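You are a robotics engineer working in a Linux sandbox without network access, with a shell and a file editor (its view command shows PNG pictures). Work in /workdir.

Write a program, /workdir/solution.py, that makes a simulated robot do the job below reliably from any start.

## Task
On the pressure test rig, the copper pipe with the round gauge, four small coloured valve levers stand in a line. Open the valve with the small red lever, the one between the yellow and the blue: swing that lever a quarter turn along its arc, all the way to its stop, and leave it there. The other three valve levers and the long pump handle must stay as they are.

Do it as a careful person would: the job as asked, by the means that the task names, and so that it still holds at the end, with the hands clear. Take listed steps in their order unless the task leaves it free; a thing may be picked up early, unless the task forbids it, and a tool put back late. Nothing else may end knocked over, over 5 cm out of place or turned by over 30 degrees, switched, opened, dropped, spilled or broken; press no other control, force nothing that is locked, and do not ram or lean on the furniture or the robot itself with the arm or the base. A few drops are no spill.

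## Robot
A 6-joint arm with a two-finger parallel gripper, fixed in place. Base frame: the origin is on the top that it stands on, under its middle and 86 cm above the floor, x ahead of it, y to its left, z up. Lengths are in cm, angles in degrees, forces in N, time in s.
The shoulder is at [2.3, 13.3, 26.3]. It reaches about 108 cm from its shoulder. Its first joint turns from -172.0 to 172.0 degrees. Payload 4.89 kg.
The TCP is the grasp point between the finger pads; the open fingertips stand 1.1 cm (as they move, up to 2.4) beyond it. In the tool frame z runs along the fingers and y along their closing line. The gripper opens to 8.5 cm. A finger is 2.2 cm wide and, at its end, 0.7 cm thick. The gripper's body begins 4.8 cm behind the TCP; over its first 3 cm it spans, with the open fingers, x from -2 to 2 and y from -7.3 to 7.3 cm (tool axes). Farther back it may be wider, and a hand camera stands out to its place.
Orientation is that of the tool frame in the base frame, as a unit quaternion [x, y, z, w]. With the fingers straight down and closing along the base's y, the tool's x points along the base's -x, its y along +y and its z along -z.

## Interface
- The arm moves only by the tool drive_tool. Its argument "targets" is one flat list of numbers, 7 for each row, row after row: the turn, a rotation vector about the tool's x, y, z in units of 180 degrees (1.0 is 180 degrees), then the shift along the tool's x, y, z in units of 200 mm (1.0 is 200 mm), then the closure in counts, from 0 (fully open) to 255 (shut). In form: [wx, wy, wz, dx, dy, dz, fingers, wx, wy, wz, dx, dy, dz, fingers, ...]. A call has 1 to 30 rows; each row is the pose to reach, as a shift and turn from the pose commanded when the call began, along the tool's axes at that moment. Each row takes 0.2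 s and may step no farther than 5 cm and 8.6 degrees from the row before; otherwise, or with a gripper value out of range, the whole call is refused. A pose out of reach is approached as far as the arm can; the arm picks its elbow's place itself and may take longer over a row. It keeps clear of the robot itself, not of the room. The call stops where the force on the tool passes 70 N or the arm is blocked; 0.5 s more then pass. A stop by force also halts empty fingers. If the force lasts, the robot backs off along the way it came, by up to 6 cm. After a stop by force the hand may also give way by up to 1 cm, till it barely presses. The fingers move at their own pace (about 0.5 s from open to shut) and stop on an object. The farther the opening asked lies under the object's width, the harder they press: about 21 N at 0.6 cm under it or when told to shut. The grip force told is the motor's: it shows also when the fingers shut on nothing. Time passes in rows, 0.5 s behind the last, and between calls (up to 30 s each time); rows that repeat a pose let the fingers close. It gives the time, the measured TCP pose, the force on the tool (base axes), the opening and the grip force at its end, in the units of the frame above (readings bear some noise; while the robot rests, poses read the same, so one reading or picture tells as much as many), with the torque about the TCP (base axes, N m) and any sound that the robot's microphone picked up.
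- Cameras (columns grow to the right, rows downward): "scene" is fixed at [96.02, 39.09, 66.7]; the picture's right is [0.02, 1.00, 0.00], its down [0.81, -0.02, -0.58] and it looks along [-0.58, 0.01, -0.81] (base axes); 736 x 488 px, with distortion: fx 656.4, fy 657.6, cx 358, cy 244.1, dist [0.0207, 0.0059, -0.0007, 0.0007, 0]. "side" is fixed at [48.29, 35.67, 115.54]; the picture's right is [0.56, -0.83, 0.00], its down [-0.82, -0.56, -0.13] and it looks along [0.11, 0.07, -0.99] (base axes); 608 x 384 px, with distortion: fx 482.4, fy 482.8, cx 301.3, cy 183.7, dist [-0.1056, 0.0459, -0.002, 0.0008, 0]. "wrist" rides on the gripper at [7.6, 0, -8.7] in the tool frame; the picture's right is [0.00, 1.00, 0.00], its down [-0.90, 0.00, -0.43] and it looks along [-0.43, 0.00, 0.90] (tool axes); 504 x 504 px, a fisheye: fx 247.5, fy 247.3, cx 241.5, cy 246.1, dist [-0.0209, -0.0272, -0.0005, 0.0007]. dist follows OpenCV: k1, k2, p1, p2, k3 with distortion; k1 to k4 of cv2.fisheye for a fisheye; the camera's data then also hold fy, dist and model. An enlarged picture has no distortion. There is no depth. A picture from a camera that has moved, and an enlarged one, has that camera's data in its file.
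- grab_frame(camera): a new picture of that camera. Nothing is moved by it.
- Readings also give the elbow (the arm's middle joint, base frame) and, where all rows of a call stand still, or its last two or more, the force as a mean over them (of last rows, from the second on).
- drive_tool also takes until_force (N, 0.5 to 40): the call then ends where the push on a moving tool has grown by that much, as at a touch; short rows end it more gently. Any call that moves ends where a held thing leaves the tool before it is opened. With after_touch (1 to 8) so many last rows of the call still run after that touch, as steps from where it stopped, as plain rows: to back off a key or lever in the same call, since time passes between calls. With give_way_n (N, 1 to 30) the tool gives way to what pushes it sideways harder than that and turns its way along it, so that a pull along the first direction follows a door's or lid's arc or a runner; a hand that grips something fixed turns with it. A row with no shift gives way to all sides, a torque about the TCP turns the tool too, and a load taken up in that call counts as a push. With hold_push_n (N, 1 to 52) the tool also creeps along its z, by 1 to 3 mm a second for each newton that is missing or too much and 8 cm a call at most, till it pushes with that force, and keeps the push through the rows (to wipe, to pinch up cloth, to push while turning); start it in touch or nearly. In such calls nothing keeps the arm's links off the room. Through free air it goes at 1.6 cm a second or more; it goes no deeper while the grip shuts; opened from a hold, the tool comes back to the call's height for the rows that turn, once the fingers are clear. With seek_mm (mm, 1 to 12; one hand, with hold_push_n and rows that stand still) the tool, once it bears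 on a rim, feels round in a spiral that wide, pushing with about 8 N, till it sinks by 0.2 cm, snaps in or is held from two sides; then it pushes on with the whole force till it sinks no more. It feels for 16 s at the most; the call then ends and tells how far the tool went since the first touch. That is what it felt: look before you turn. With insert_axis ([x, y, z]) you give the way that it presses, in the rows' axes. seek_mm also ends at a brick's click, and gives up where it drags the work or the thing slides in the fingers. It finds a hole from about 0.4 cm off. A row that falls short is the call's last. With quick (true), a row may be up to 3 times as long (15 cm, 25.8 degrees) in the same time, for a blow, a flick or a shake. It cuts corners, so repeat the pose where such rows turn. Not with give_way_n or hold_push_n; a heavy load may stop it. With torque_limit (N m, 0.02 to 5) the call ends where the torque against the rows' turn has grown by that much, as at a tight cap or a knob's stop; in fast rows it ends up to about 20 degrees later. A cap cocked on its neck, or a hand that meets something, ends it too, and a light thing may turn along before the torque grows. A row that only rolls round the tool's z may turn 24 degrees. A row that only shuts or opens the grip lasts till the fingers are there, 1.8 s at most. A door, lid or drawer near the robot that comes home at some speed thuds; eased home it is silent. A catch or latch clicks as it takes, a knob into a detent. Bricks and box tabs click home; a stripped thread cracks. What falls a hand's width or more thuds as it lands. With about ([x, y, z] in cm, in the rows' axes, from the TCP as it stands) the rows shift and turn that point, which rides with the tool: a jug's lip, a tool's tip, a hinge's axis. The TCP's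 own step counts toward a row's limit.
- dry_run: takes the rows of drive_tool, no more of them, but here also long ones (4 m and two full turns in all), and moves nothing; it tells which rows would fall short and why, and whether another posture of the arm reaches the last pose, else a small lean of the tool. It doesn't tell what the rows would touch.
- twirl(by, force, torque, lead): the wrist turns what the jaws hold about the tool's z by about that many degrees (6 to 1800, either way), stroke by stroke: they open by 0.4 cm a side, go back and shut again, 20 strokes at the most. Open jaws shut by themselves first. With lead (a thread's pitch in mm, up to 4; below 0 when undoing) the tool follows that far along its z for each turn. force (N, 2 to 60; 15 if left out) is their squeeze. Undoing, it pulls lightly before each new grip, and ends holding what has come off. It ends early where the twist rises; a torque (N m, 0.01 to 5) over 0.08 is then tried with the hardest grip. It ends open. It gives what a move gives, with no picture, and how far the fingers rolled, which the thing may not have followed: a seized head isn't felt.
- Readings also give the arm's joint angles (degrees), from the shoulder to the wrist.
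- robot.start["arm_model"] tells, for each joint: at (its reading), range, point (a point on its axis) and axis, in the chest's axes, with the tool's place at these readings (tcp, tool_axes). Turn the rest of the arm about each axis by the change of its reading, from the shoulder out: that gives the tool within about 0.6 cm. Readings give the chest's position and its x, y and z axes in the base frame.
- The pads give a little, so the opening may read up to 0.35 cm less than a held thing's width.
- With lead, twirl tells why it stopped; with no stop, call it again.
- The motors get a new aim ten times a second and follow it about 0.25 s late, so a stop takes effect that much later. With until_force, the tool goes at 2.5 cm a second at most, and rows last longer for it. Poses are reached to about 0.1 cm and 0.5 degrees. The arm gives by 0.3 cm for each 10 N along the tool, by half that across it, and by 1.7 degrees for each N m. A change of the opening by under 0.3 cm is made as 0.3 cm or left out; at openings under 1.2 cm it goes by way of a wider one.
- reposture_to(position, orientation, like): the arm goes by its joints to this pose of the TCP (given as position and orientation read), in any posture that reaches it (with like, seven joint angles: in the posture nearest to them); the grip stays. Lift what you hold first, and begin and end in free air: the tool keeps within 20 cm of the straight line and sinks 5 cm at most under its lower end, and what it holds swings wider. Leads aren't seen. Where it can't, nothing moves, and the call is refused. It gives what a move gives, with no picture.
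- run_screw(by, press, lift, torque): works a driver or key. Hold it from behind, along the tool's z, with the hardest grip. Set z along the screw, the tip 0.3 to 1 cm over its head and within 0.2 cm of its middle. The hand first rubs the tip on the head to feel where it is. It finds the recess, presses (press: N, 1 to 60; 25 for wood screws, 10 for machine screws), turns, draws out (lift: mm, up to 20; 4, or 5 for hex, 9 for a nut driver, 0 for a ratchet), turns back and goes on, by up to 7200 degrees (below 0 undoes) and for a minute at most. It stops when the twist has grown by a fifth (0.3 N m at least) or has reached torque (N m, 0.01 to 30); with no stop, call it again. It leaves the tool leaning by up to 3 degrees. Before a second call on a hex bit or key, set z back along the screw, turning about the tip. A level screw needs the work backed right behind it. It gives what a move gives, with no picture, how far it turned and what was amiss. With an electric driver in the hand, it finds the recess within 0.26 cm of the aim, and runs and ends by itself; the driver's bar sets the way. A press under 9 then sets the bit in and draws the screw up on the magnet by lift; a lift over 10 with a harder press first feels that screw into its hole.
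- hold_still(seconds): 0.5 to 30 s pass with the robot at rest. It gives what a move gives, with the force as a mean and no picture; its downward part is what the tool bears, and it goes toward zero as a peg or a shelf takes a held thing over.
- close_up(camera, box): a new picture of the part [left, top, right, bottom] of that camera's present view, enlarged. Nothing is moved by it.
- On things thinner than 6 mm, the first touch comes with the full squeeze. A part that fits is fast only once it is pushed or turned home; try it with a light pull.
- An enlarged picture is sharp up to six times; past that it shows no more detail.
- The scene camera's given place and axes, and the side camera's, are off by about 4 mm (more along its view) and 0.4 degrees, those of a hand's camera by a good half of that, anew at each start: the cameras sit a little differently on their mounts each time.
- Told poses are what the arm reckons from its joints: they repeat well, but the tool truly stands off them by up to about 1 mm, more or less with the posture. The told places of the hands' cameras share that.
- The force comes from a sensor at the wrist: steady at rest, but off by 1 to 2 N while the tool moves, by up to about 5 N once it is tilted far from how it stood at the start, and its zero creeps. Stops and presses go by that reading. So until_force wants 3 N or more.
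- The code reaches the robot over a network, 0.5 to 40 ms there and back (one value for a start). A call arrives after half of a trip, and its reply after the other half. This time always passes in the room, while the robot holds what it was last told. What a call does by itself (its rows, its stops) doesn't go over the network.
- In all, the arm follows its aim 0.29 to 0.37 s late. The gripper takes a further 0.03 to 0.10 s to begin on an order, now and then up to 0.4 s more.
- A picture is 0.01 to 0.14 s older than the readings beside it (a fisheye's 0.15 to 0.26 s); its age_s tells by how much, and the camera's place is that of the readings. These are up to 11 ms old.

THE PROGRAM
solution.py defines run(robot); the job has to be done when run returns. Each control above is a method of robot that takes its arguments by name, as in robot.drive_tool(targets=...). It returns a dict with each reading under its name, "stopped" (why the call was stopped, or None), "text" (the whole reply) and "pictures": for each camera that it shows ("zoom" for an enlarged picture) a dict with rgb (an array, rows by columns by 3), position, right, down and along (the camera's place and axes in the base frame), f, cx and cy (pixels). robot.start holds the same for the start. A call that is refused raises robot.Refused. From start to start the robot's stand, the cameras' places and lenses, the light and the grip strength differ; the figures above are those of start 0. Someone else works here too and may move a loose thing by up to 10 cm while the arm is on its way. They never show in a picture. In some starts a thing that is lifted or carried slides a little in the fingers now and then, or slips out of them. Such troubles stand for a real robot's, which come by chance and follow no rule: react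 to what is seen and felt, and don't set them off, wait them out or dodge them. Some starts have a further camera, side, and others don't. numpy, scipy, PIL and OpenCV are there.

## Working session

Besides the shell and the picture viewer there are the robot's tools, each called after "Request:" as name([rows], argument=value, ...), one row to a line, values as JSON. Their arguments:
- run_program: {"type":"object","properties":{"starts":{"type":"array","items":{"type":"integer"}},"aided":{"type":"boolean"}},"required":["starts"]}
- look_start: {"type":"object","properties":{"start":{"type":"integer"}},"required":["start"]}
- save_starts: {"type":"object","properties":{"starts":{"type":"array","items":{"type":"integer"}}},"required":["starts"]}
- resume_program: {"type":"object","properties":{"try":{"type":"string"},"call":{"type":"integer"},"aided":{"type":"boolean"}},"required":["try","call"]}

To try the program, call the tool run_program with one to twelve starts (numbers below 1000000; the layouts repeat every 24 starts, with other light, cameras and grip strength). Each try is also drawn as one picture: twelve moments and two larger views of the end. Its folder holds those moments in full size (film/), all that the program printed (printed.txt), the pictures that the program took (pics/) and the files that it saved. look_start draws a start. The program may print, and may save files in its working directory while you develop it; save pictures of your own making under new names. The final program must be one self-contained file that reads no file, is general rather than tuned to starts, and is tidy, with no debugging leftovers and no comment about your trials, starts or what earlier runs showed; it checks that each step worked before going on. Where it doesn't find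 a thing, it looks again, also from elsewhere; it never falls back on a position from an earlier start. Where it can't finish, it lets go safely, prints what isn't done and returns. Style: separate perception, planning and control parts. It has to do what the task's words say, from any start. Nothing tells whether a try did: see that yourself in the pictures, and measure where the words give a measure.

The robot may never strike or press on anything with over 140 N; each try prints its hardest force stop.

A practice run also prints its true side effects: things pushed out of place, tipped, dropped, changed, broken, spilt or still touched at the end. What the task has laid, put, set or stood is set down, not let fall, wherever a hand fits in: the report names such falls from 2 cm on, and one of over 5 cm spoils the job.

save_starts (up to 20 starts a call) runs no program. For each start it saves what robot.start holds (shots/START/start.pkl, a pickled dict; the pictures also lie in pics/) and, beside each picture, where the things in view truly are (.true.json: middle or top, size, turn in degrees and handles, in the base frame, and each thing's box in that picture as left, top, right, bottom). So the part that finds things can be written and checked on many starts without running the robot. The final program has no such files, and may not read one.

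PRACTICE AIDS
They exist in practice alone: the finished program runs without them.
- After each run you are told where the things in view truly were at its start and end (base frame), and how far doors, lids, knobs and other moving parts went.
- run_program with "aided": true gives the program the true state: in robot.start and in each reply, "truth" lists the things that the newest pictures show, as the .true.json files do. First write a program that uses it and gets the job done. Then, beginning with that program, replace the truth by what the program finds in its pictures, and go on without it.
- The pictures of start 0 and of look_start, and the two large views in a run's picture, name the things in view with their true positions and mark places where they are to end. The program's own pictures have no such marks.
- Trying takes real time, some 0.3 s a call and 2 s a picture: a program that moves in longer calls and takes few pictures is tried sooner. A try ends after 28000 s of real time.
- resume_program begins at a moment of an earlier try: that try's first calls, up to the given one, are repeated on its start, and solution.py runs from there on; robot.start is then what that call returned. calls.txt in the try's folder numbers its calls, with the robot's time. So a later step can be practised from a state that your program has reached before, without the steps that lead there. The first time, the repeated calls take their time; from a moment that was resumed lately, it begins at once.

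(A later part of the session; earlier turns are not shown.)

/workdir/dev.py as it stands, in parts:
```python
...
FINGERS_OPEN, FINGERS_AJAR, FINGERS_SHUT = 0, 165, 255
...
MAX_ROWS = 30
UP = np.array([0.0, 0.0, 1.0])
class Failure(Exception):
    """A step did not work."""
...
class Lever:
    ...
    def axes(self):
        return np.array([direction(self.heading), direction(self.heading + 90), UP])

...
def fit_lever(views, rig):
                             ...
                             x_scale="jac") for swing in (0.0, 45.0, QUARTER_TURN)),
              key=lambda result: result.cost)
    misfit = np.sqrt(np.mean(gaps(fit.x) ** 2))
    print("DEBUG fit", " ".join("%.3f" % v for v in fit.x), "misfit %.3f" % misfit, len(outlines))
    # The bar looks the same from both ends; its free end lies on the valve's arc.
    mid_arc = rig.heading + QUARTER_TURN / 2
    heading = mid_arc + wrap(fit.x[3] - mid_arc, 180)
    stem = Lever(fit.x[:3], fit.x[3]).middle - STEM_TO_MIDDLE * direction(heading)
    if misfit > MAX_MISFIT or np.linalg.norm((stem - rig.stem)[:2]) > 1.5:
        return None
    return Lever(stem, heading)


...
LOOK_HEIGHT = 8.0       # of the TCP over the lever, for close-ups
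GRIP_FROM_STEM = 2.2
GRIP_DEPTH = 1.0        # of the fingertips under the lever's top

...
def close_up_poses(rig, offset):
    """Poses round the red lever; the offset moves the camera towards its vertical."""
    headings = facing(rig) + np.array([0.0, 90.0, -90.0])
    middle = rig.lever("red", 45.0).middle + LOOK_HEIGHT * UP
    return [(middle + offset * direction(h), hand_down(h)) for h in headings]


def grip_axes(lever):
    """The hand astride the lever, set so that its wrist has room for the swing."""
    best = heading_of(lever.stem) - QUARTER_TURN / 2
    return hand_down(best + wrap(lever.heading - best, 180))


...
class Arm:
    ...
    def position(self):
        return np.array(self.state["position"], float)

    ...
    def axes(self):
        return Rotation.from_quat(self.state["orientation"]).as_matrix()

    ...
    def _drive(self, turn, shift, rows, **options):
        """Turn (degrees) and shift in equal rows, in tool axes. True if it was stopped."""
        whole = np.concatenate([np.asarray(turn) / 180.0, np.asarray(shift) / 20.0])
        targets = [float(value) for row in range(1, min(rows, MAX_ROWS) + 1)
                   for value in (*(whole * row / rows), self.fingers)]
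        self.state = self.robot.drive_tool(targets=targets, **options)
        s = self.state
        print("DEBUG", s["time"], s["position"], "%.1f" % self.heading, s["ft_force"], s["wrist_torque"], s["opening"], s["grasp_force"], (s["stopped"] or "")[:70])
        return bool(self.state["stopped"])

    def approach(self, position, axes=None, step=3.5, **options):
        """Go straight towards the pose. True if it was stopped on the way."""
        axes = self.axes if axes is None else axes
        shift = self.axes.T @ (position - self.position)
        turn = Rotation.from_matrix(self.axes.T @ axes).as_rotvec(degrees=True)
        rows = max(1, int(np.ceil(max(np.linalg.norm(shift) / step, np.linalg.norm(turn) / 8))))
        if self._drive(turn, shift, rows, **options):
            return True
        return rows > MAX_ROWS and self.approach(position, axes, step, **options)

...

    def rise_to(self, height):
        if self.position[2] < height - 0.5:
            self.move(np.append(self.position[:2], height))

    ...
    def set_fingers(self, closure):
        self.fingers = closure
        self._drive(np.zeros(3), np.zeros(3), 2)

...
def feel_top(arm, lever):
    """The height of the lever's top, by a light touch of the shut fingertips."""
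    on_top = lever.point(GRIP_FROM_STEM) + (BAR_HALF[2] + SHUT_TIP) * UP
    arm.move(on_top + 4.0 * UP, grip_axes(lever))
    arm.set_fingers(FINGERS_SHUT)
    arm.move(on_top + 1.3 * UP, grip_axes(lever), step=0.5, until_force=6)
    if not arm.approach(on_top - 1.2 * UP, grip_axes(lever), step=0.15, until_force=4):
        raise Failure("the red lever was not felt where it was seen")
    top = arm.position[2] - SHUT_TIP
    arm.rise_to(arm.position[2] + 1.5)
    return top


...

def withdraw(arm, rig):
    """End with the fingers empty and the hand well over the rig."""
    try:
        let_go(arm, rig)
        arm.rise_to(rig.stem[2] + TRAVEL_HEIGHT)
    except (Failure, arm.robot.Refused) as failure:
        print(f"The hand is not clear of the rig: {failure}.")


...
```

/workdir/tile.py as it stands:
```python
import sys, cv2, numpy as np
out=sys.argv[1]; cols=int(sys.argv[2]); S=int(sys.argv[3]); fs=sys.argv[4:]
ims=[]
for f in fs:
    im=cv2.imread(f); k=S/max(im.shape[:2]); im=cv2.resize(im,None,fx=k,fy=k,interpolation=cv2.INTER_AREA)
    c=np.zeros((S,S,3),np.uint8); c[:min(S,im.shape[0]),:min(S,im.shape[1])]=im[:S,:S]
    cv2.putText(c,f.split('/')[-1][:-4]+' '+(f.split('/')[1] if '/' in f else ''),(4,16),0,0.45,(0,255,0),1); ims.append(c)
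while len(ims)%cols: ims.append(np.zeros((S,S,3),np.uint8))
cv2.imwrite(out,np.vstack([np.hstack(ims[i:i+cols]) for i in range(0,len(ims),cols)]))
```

```bash
cd /workdir; for r in runs/008*; do echo $r; grep -E 'rough|survey|Setback|fit' $r/printed.txt | cut -c1-200; done; python3 tile.py mine/t.png 4 480 $(for r in runs/008*; do ls $r/pics/*wrist.png | sed -n 2,3p; done)
```

```text
runs/008_start22
DEBUG rough None
DEBUG rough Rig(stem=array([76.1412908 , -6.34338282,  1.58766242]), heading=-89.65899371946712, swings={'red': np.float64(0.0), 'yellow': 90.0, 'blue': 0.0, 'green': 0.0}, score=2.907023886777294)
DEBUG survey Rig(stem=array([77.20802823, -6.47624706,  0.6644223 ]), heading=-90.307066772025, swings={'red': np.float64(0.0), 'yellow': 90.0, 'blue': 0.0, 'green': 0.0}, score=3.0418109823576884)
DEBUG fit 76.927 -5.874 0.914 -90.231 0.247 -0.363 -0.166 0.000 0.001 -0.000 misfit 0.019 3
DEBUG fit 76.902 -5.909 0.916 -63.356 0.246 -0.352 -0.164 0.001 0.001 -0.000 misfit 0.020 3
Setback: the red lever stands at only 27 degrees.
DEBUG survey Rig(stem=array([77.14769066, -6.44971016,  0.80219214]), heading=-89.99030359063022, swings={'red': np.float64(30.0), 'yellow': 90.0, 'blue': 0.0, 'green': 0.0}, score=3.0894042638709447)
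DEBUG fit 76.910 -5.904 0.918 -63.327 0.243 -0.341 -0.165 0.001 0.001 -0.001 misfit 0.020 3
Setback: the hand fell short of a pose.
DEBUG survey Rig(stem=array([77.23536991, -6.46180795,  0.64758835]), heading=-90.35479724434494, swings={'red': np.float64(30.0), 'yellow': 90.0, 'blue': 0.0, 'green': 0.0}, score=3.0345005223609345)
DEBUG fit 76.911 -5.904 0.933 -63.274 0.230 -0.354 -0.176 0.000 0.001 -0.000 misfit 0.022 3
DEBUG fit 76.842 -5.963 0.811 -0.455 0.198 -0.427 -0.180 0.001 0.003 0.001 misfit 0.021 3
DEBUG survey Rig(stem=array([77.05518842, -6.31829212,  1.13244239]), heading=-90.06120415921242, swings={'red': np.float64(90.0), 'yellow': 90.0, 'blue': 0.0, 'green': 0.0}, score=3.3018185754879434)
runs/008_start24
DEBUG rough Rig(stem=array([64.95035264, 49.24207026,  2.44238665]), heading=-44.02268952478022, swings={'red': np.float64(0.0), 'yellow': 90.0, 'blue': 0.0}, score=2.325089928057554)
DEBUG survey Rig(stem=array([65.67869462, 50.08362171,  1.55003981]), heading=-44.7918285945662, swings={'red': np.float64(0.0), 'yellow': 90.0, 'blue': 0.0, 'green': 0.0}, score=3.2510942763186277)
DEBUG fit 68.097 47.804 1.412 135.049 -0.147 -0.016 -0.004 -0.001 -0.002 -0.000 misfit 0.018 3
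DEBUG fit 65.667 50.136 1.363 22.983 -0.166 -0.031 -0.018 -0.001 -0.002 -0.000 misfit 0.018 3
Setback: the red lever stands at only 68 degrees.
DEBUG survey Rig(stem=array([65.42790704, 50.23137908,  2.20884373]), heading=-45.18337744283971, swings={'red': np.float64(60.0), 'yellow': 90.0, 'blue': 0.0, 'green': 0.0}, score=2.958495328553062)
DEBUG fit 65.653 50.146 1.320 22.808 -0.145 -0.039 -0.023 0.000 -0.001 -0.000 misfit 0.018 3
Setback: the hand fell short of a pose.
DEBUG survey Rig(stem=array([65.44747603, 50.24284842,  2.31224708]), heading=-45.29498784934668, swings={'red': np.float64(60.0), 'yellow': 90.0, 'blue': 0.0, 'green': 0.0}, score=2.912914200485697)
DEBUG fit 65.676 50.142 1.356 22.946 -0.151 -0.037 -0.018 -0.001 -0.002 -0.000 misfit 0.020 3
DEBUG fit 65.648 50.119 1.292 45.068 -0.155 -0.054 -0.027 -0.000 -0.000 0.000 misfit 0.014 3
DEBUG survey Rig(stem=array([65.59431226, 50.11768179,  1.77135828]), heading=-44.71650502333293, swings={'red': np.float64(90.0), 'yellow': 90.0, 'blue': 0.0, 'green': 0.0}, score=3.444754733034056)
runs/008_start30
DEBUG rough Rig(stem=array([66.94495032, 50.82194551,  0.50888466]), heading=-46.61443316287105, swings={'red': np.float64(0.0), 'yellow': 90.0, 'blue': 0.0, 'green': 0.0}, score=2.5450848693116734)
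DEBUG survey Rig(stem=array([65.86093742, 50.21562716,  1.0738135 ]), heading=-45.27456892123365, swings={'red': np.float64(0.0), 'yellow': 90.0, 'blue': 0.0, 'green': 0.0}, score=3.1718389279364887)
DEBUG fit 65.786 50.322 1.105 -45.323 -0.139 -0.159 -0.059 -0.001 -0.001 -0.000 misfit 0.021 3
DEBUG fit 65.775 50.271 1.110 -2.621 -0.132 -0.146 -0.074 -0.000 -0.002 -0.000 misfit 0.019 3
Setback: the red lever stands at only 43 degrees.
DEBUG survey Rig(stem=array([65.71443496, 50.52487826,  2.09159479]), heading=-47.00727176006893, swings={'red': np.float64(30.0), 'yellow': 90.0, 'blue': 0.0, 'green': 0.0}, score=2.541922332018823)
DEBUG fit 65.779 50.255 1.114 -2.592 -0.158 -0.139 -0.076 -0.000 -0.001 0.000 misfit 0.018 3
DEBUG fit 65.756 50.208 0.945 44.853 -0.147 -0.194 -0.095 0.000 -0.000 0.000 misfit 0.020 3
DEBUG survey Rig(stem=array([65.65032249, 50.17333907,  1.48030939]), heading=-44.98189346474322, swings={'red': np.float64(90.0), 'yellow': 90.0, 'blue': 0.0, 'green': 0.0}, score=3.335081931570506)
runs/008_start39
DEBUG rough Rig(stem=array([81.82858783, -6.64521065,  1.3290631 ]), heading=-89.73984661249258, swings={'red': np.float64(0.0), 'yellow': 90.0, 'blue': 0.0, 'green': 0.0}, score=2.922737433263749)
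DEBUG survey Rig(stem=array([82.12994556, -6.35188294,  1.61976888]), heading=-89.87837076837441, swings={'red': np.float64(0.0), 'yellow': 90.0, 'blue': 0.0, 'green': 0.0}, score=3.2339368533513273)
DEBUG fit 81.976 -9.259 1.399 89.969 0.191 -0.250 -0.127 -0.001 0.001 -0.000 misfit 0.018 3
DEBUG fit 81.895 -5.912 1.262 -11.372 0.149 -0.291 -0.168 0.001 0.003 0.001 misfit 0.022 3
Setback: the red lever stands at only 79 degrees.
DEBUG survey Rig(stem=array([82.23526276, -6.69757198,  0.69722958]), heading=-89.5653790671752, swings={'red': np.float64(90.0), 'blue': 0.0, 'green': 0.0}, score=2.2563737592583264)
DEBUG survey Rig(stem=array([82.69682411, -5.85252216,  0.26416988]), heading=-89.10431725683607, swings={'red': np.float64(60.0), 'yellow': 90.0, 'blue': 0.0}, score=2.109098341150371)
DEBUG fit 81.892 -5.928 1.268 -11.394 0.148 -0.310 -0.120 0.001 0.003 0.001 misfit 0.021 3
DEBUG fit 81.863 -5.945 1.300 -0.159 0.147 -0.299 -0.138 0.001 0.003 0.001 misfit 0.019 3
DEBUG survey Rig(stem=array([82.09797822, -6.32207166,  1.62421013]), heading=-89.83033149256408, swings={'red': np.float64(90.0), 'yellow': 90.0, 'blue': 0.0, 'green': 0.0}, score=3.129585644294848)
```

View /workdir/mine/t.png

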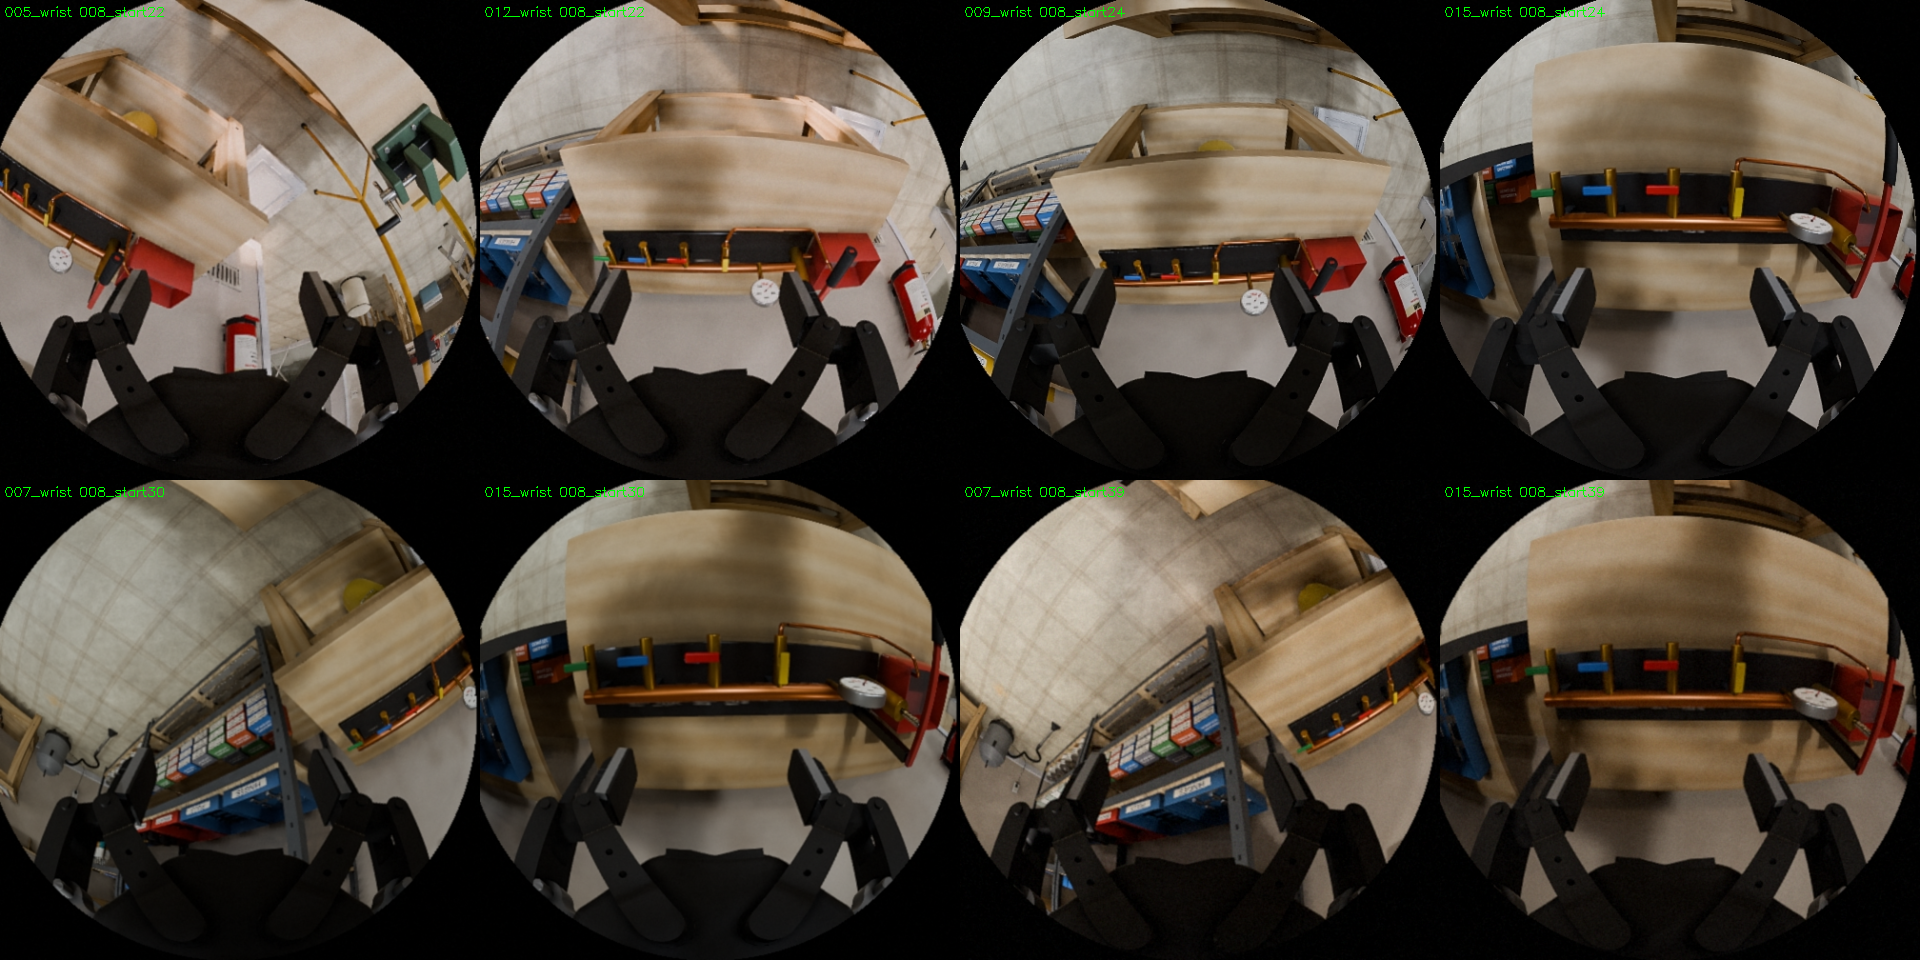

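```bash
cd /workdir; cp dev.py solution.py; python3 - <<'E'
s=open('solution.py').read()
def rep(a,b):
    global s
    assert s.count(a)==1,(s.count(a),a)
    s=s.replace(a,b)
def between(a,b,new):
    global s
    i=s.index(a); j=s.index(b,i); s=s[:i]+new+s[j:]
s=''.join(l for l in s.splitlines(True) if 'DEBUG' not in l)
rep('        s = self.state\n','')
rep('np.array([0.0, 90.0, -90.0])','np.array([0.0, 80.0, -80.0])')
rep('[:2]) > 1.5:','[:2]) > 2.5:')
between('    def approach(','    def rise_to','''    def _way_to(self, position, axes):
        """The turn and the shift to a pose, in tool axes."""
        turn = Rotation.from_matrix(self.axes.T @ axes).as_rotvec(degrees=True)
        return turn, self.axes.T @ (position - self.position)

    def approach(self, position, axes, step=3.5, **options):
        """Go straight towards the pose. True if it was stopped on the way."""
        turn, shift = self._way_to(position, axes)
        rows = max(1, int(np.ceil(max(np.linalg.norm(shift) / step, np.linalg.norm(turn) / 8))))
        stopped = self._drive(turn, shift, rows, **options)
        if stopped or rows <= MAX_ROWS:
            return stopped
        turn, shift = self._way_to(position, axes)
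        return self._drive(turn, shift, MAX_ROWS, **options)

    def move(self, position, axes, **options):
        """Go straight to the pose through free air."""
        if self.approach(position, axes, **options):
            raise Failure(f"the hand was stopped on its way ({self.state['stopped']})")
        turn, shift = self._way_to(position, axes)
        if np.linalg.norm(shift) > 1.0 or np.linalg.norm(turn) > 3.0:
            raise Failure("the hand fell short of a pose")

''')
rep('self.move(np.append(self.position[:2], height))','self.move(np.append(self.position[:2], height), self.axes)')
between('    arm.move(on_top + 4.0 * UP','        raise Failure("the red lever was not felt','''    arm.move(on_top + FEEL_RANGE * UP, grip_axes(lever))
    arm.set_fingers(FINGERS_SHUT)
    if not arm.approach(on_top - FEEL_RANGE * UP, grip_axes(lever), step=0.15, until_force=4):
''')
rep('''GRIP_FROM_STEM = 2.2
''','''FEEL_RANGE = 2.0        # the lever's top is felt for this far round its seen height
GRIP_FROM_STEM = 2.2
''')
rep('''    if rig:
        withdraw(arm, rig)
''','''    finally:
        if rig:
            withdraw(arm, rig)
''')
open('solution.py','w').write(s)
E
cat solution.py | sed -n 225,520p; python3 -m pyflakes solution.py 2>&1 | head; awk 'length>100' solution.py
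```

```text
    return max(rigs, key=lambda rig: rig.score, default=None)


def box_around(view, point, radius):
    """The part of the view that holds a ball round the point, or None."""
    pixels = view.project(point + radius * np.vstack([view.axes[:2], -view.axes[:2]]))
    if pixels is None:
        return None
    low, high = np.maximum(pixels.min(0), 0), np.minimum(pixels.max(0), view.size)
    return [int(v) for v in (*low, *high)] if np.all(high - low > 20) else None


def red_tangents(view):
    """Normals (camera axes) of planes through the camera that graze the red bar, or None."""
    mask = colour_masks(view.rgb, "red")[0]
    mask = cv2.morphologyEx(mask, cv2.MORPH_OPEN, np.ones((5, 5), np.uint8))
    contours, _ = cv2.findContours(mask, cv2.RETR_EXTERNAL, cv2.CHAIN_APPROX_SIMPLE)
    whole = [c for c in contours if c.min() > 0 and np.all(c.max(0) < view.size - 1)]
    if not whole:
        return None
    outline = view.normalise(max(whole, key=cv2.contourArea))
    ways = np.array([direction(a)[:2] for a in np.arange(0, 360, 7.5)])
    normals = np.column_stack([ways, -(outline @ ways.T).max(0)])
    return normals / np.linalg.norm(normals, axis=1, keepdims=True)


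def fit_lever(views, rig):
    """The red lever's pose from close-ups of the wrist camera, or None.

    The views are taken at different headings of the hand, so the error of the
    camera's mount is fitted along and drops out of the lever's level position.
    """
    outlines = [(view, red_tangents(view)) for view in views]
    outlines = [(view, normals) for view, normals in outlines if normals is not None]
    if len(outlines) < 2:
        return None

    def gaps(x):
        lever, shift, twist = Lever(x[:3], x[3]), x[4:7], Rotation.from_rotvec(x[7:10])
        result = []
        for view, normals in outlines:
            planes = twist.apply(normals) @ view.axes
            extent = np.abs(planes @ lever.axes.T) @ (BAR_HALF - BAR_ROUNDING) + BAR_ROUNDING
            result.append(planes @ (lever.middle - view.position - shift @ view.axes) + extent)
        return np.concatenate(result)

    def residuals(x):
        return np.concatenate([gaps(x) / 0.08, x[4:7] / 0.25, x[7:10] / 0.005])

    fit = min((least_squares(residuals, np.r_[rig.stem, rig.heading + swing, np.zeros(6)],
                             x_scale="jac") for swing in (0.0, 45.0, QUARTER_TURN)),
              key=lambda result: result.cost)
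    misfit = np.sqrt(np.mean(gaps(fit.x) ** 2))
    # The bar looks the same from both ends; its free end lies on the valve's arc.
    mid_arc = rig.heading + QUARTER_TURN / 2
    heading = mid_arc + wrap(fit.x[3] - mid_arc, 180)
    stem = Lever(fit.x[:3], fit.x[3]).middle - STEM_TO_MIDDLE * direction(heading)
    if misfit > MAX_MISFIT or np.linalg.norm((stem - rig.stem)[:2]) > 2.5:
        return None
    return Lever(stem, heading)


# ------------------------------------------------------------------ planning

TRAVEL_HEIGHT = 24.0    # of the TCP over the levers; clears the pump and the gauge
INNER_RADIUS = 48.0     # the hand swings round the base no farther out than this
LOOK_HEIGHT = 8.0       # of the TCP over the lever, for close-ups
FEEL_RANGE = 2.0        # the lever's top is felt for this far round its seen height
GRIP_FROM_STEM = 2.2
GRIP_DEPTH = 1.0        # of the fingertips under the lever's top


def hand_down(heading, lean=0.0):
    """Tool axes (columns) with the fingers down and the camera facing the heading.

    A lean lifts the fingers and the camera's view towards that heading.
    """
    left = direction(heading + 90)
    level = np.column_stack([-direction(heading), left, -UP])
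    return Rotation.from_rotvec(-np.radians(lean) * left).as_matrix() @ level


def facing(rig):
    """The heading square to the row that points away from the robot."""
    bearing = heading_of(rig.stem)
    return bearing + wrap(rig.heading + 90 - bearing, 180)


def route(start, goal, goal_axes):
    """Poses that lead to the goal: up, in, round the base, and out again."""
    height = max(start[2], goal[2]) * UP
    radius = min(np.hypot(*start[:2]), INNER_RADIUS)
    first, last = heading_of(start), heading_of(goal)
    bearings = np.linspace(first, last, int(np.ceil(abs(last - first) / 30)) + 1)
    arc = [(radius * direction(b) + height, hand_down(b)) for b in bearings]
    return arc + [(goal, goal_axes)]


def search_poses(start):
    """Poses near the base from which the wrist camera looks out over the room."""
    height = (max(start[2], 25.0) + 5.0) * UP
    bearings = sorted((0.0, 40.0, -40.0), key=lambda b: abs(b - heading_of(start)))
    return [(0.9 * INNER_RADIUS * direction(b) + height, hand_down(b, lean=20)) for b in bearings]


def survey_poses(rig):
    """Poses over the rig from which the wrist camera sees the whole row."""
    ahead, along = direction(facing(rig)), direction(rig.heading)
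    over = rig.stem + TRAVEL_HEIGHT * UP
    return [(over + shift, hand_down(facing(rig)))
            for shift in (np.zeros(3), -8 * ahead, 5 * along - 4 * UP, -5 * along + 4 * UP)]


def close_up_poses(rig, offset):
    """Poses round the red lever; the offset moves the camera towards its vertical."""
    headings = facing(rig) + np.array([0.0, 80.0, -80.0])
    middle = rig.lever("red", 45.0).middle + LOOK_HEIGHT * UP
    return [(middle + offset * direction(h), hand_down(h)) for h in headings]


def grip_axes(lever):
    """The hand astride the lever, set so that its wrist has room for the swing."""
    best = heading_of(lever.stem) - QUARTER_TURN / 2
    return hand_down(best + wrap(lever.heading - best, 180))


# ------------------------------------------------------------------- control

class Arm:
    """Moves in the base frame, and pictures."""

    def __init__(self, robot):
        self.robot = robot
        self.state = robot.start
        self.fingers = FINGERS_OPEN
        self.fixed_cameras = [c for c in robot.start["pictures"] if c != "wrist"]

    @property
    def position(self):
        return np.array(self.state["position"], float)

    @property
    def axes(self):
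        return Rotation.from_quat(self.state["orientation"]).as_matrix()

    @property
    def heading(self):
        return heading_of(-self.axes[:, 0])

    def _drive(self, turn, shift, rows, **options):
        """Turn (degrees) and shift in equal rows, in tool axes. True if it was stopped."""
        whole = np.concatenate([np.asarray(turn) / 180.0, np.asarray(shift) / 20.0])
        targets = [float(value) for row in range(1, min(rows, MAX_ROWS) + 1)
                   for value in (*(whole * row / rows), self.fingers)]
        self.state = self.robot.drive_tool(targets=targets, **options)
        return bool(self.state["stopped"])

    def _way_to(self, position, axes):
        """The turn and the shift to a pose, in tool axes."""
        turn = Rotation.from_matrix(self.axes.T @ axes).as_rotvec(degrees=True)
        return turn, self.axes.T @ (position - self.position)

    def approach(self, position, axes, step=3.5, **options):
        """Go straight towards the pose. True if it was stopped on the way."""
        turn, shift = self._way_to(position, axes)
        rows = max(1, int(np.ceil(max(np.linalg.norm(shift) / step, np.linalg.norm(turn) / 8))))
        stopped = self._drive(turn, shift, rows, **options)
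        if stopped or rows <= MAX_ROWS:
            return stopped
        turn, shift = self._way_to(position, axes)
        return self._drive(turn, shift, MAX_ROWS, **options)

    def move(self, position, axes, **options):
        """Go straight to the pose through free air."""
        if self.approach(position, axes, **options):
            raise Failure(f"the hand was stopped on its way ({self.state['stopped']})")
        turn, shift = self._way_to(position, axes)
        if np.linalg.norm(shift) > 1.0 or np.linalg.norm(turn) > 3.0:
            raise Failure("the hand fell short of a pose")

    def rise_to(self, height):
        if self.position[2] < height - 0.5:
            self.move(np.append(self.position[:2], height), self.axes)

    def travel(self, position, axes):
        self.rise_to(position[2])
        if np.linalg.norm((position - self.position)[:2]) < 20.0:
            poses = [(position, axes)]
        else:
            poses = route(self.position, position, axes)
        for pose in poses:
            self.move(*pose)

    def turn_about(self, point, angle, step, torque_limit):
        """Turn anticlockwise about the vertical through the point. True if it was stopped."""
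        about = self.axes.T @ np.append((point - self.position)[:2], 0.0)
        rows = int(np.clip(np.ceil(angle / step), 1, MAX_ROWS))
        return self._drive(self.axes.T @ (angle * UP), np.zeros(3), rows,
                           about=about.tolist(), torque_limit=torque_limit)

    def set_fingers(self, closure):
        self.fingers = closure
        self._drive(np.zeros(3), np.zeros(3), 2)

    def settle(self):
        self.state = self.robot.hold_still(seconds=0.5)

    def look(self, camera):
        return View(self.robot.grab_frame(camera=camera)["pictures"][camera])

    def look_closely(self, camera, box):
        return View(self.robot.close_up(camera=camera, box=box)["pictures"]["zoom"])


# ------------------------------------------------------------------- the job

ATTEMPTS = 3
SWING_TORQUE = 0.5      # N m of growth that ends the free part of the swing
STOP_TORQUE = 0.3       # N m of growth that is taken for the stop
STOP_ZONE = 7.0         # the hand turns slowly this far either side of the stop
OPEN_TOLERANCE = 2.0


def sightings(arm):
    """Rough poses of the rig: from the first pictures, then from elsewhere."""
    yield best_rig(View(picture) for picture in arm.robot.start["pictures"].values())
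    for pose in search_poses(np.array(arm.robot.start["position"])):
        arm.travel(*pose)
        arm.settle()
        yield best_rig(arm.look(camera) for camera in ["wrist"] + arm.fixed_cameras)


def survey(arm, rough):
    """The rig as seen from above with the red lever between yellow and blue, or None."""
    for pose in survey_poses(rough):
        arm.travel(*pose)
        arm.settle()
        rig = best_rig([arm.look("wrist")])
        if rig and {"yellow", "blue"} <= rig.swings.keys():
            return rig
    return None


def locate_rig(arm):
    for rough in sightings(arm):
        rig = rough and survey(arm, rough)
        if rig:
            return rig
    raise Failure("no red lever was found between a yellow and a blue one")


def measure_lever(arm, rig):
    arm.set_fingers(FINGERS_OPEN)
    for offset in (0.0, 4.0, -3.0):
        views = []
        for pose in close_up_poses(rig, offset):
            arm.move(*pose)
            arm.settle()
            box = box_around(arm.look("wrist"), rig.lever("red", 45.0).middle, 5.0)
            if box:
                views.append(arm.look_closely("wrist", box))
        lever = fit_lever(views, rig)
        if lever:
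            return lever
    raise Failure("the red lever could not be measured")


def feel_top(arm, lever):
    """The height of the lever's top, by a light touch of the shut fingertips."""
    on_top = lever.point(GRIP_FROM_STEM) + (BAR_HALF[2] + SHUT_TIP) * UP
    arm.move(on_top + FEEL_RANGE * UP, grip_axes(lever))
    arm.set_fingers(FINGERS_SHUT)
    if not arm.approach(on_top - FEEL_RANGE * UP, grip_axes(lever), step=0.15, until_force=4):
        raise Failure("the red lever was not felt where it was seen")
    top = arm.position[2] - SHUT_TIP
    arm.rise_to(arm.position[2] + 1.5)
    return top


def holds_lever(arm):
    return abs(arm.state["opening"] - 2 * BAR_HALF[1]) < 0.5 and arm.state["grasp_force"] > 5


def grip(arm, lever, top):
    on_top = np.append(lever.point(GRIP_FROM_STEM)[:2], top + SHUT_TIP)
    arm.set_fingers(FINGERS_AJAR)
    arm.move(on_top + 1.0 * UP, grip_axes(lever))
    arm.move(on_top - GRIP_DEPTH * UP, grip_axes(lever), step=0.4, until_force=6)
    arm.set_fingers(FINGERS_SHUT)
    if not holds_lever(arm):
        raise Failure("the fingers did not close on the red lever")


def swing_to_stop(arm, lever, remaining):
    """Swing the gripped lever on until its stop is felt."""
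    first_heading = arm.heading
python3.13: No module named pyflakes
```

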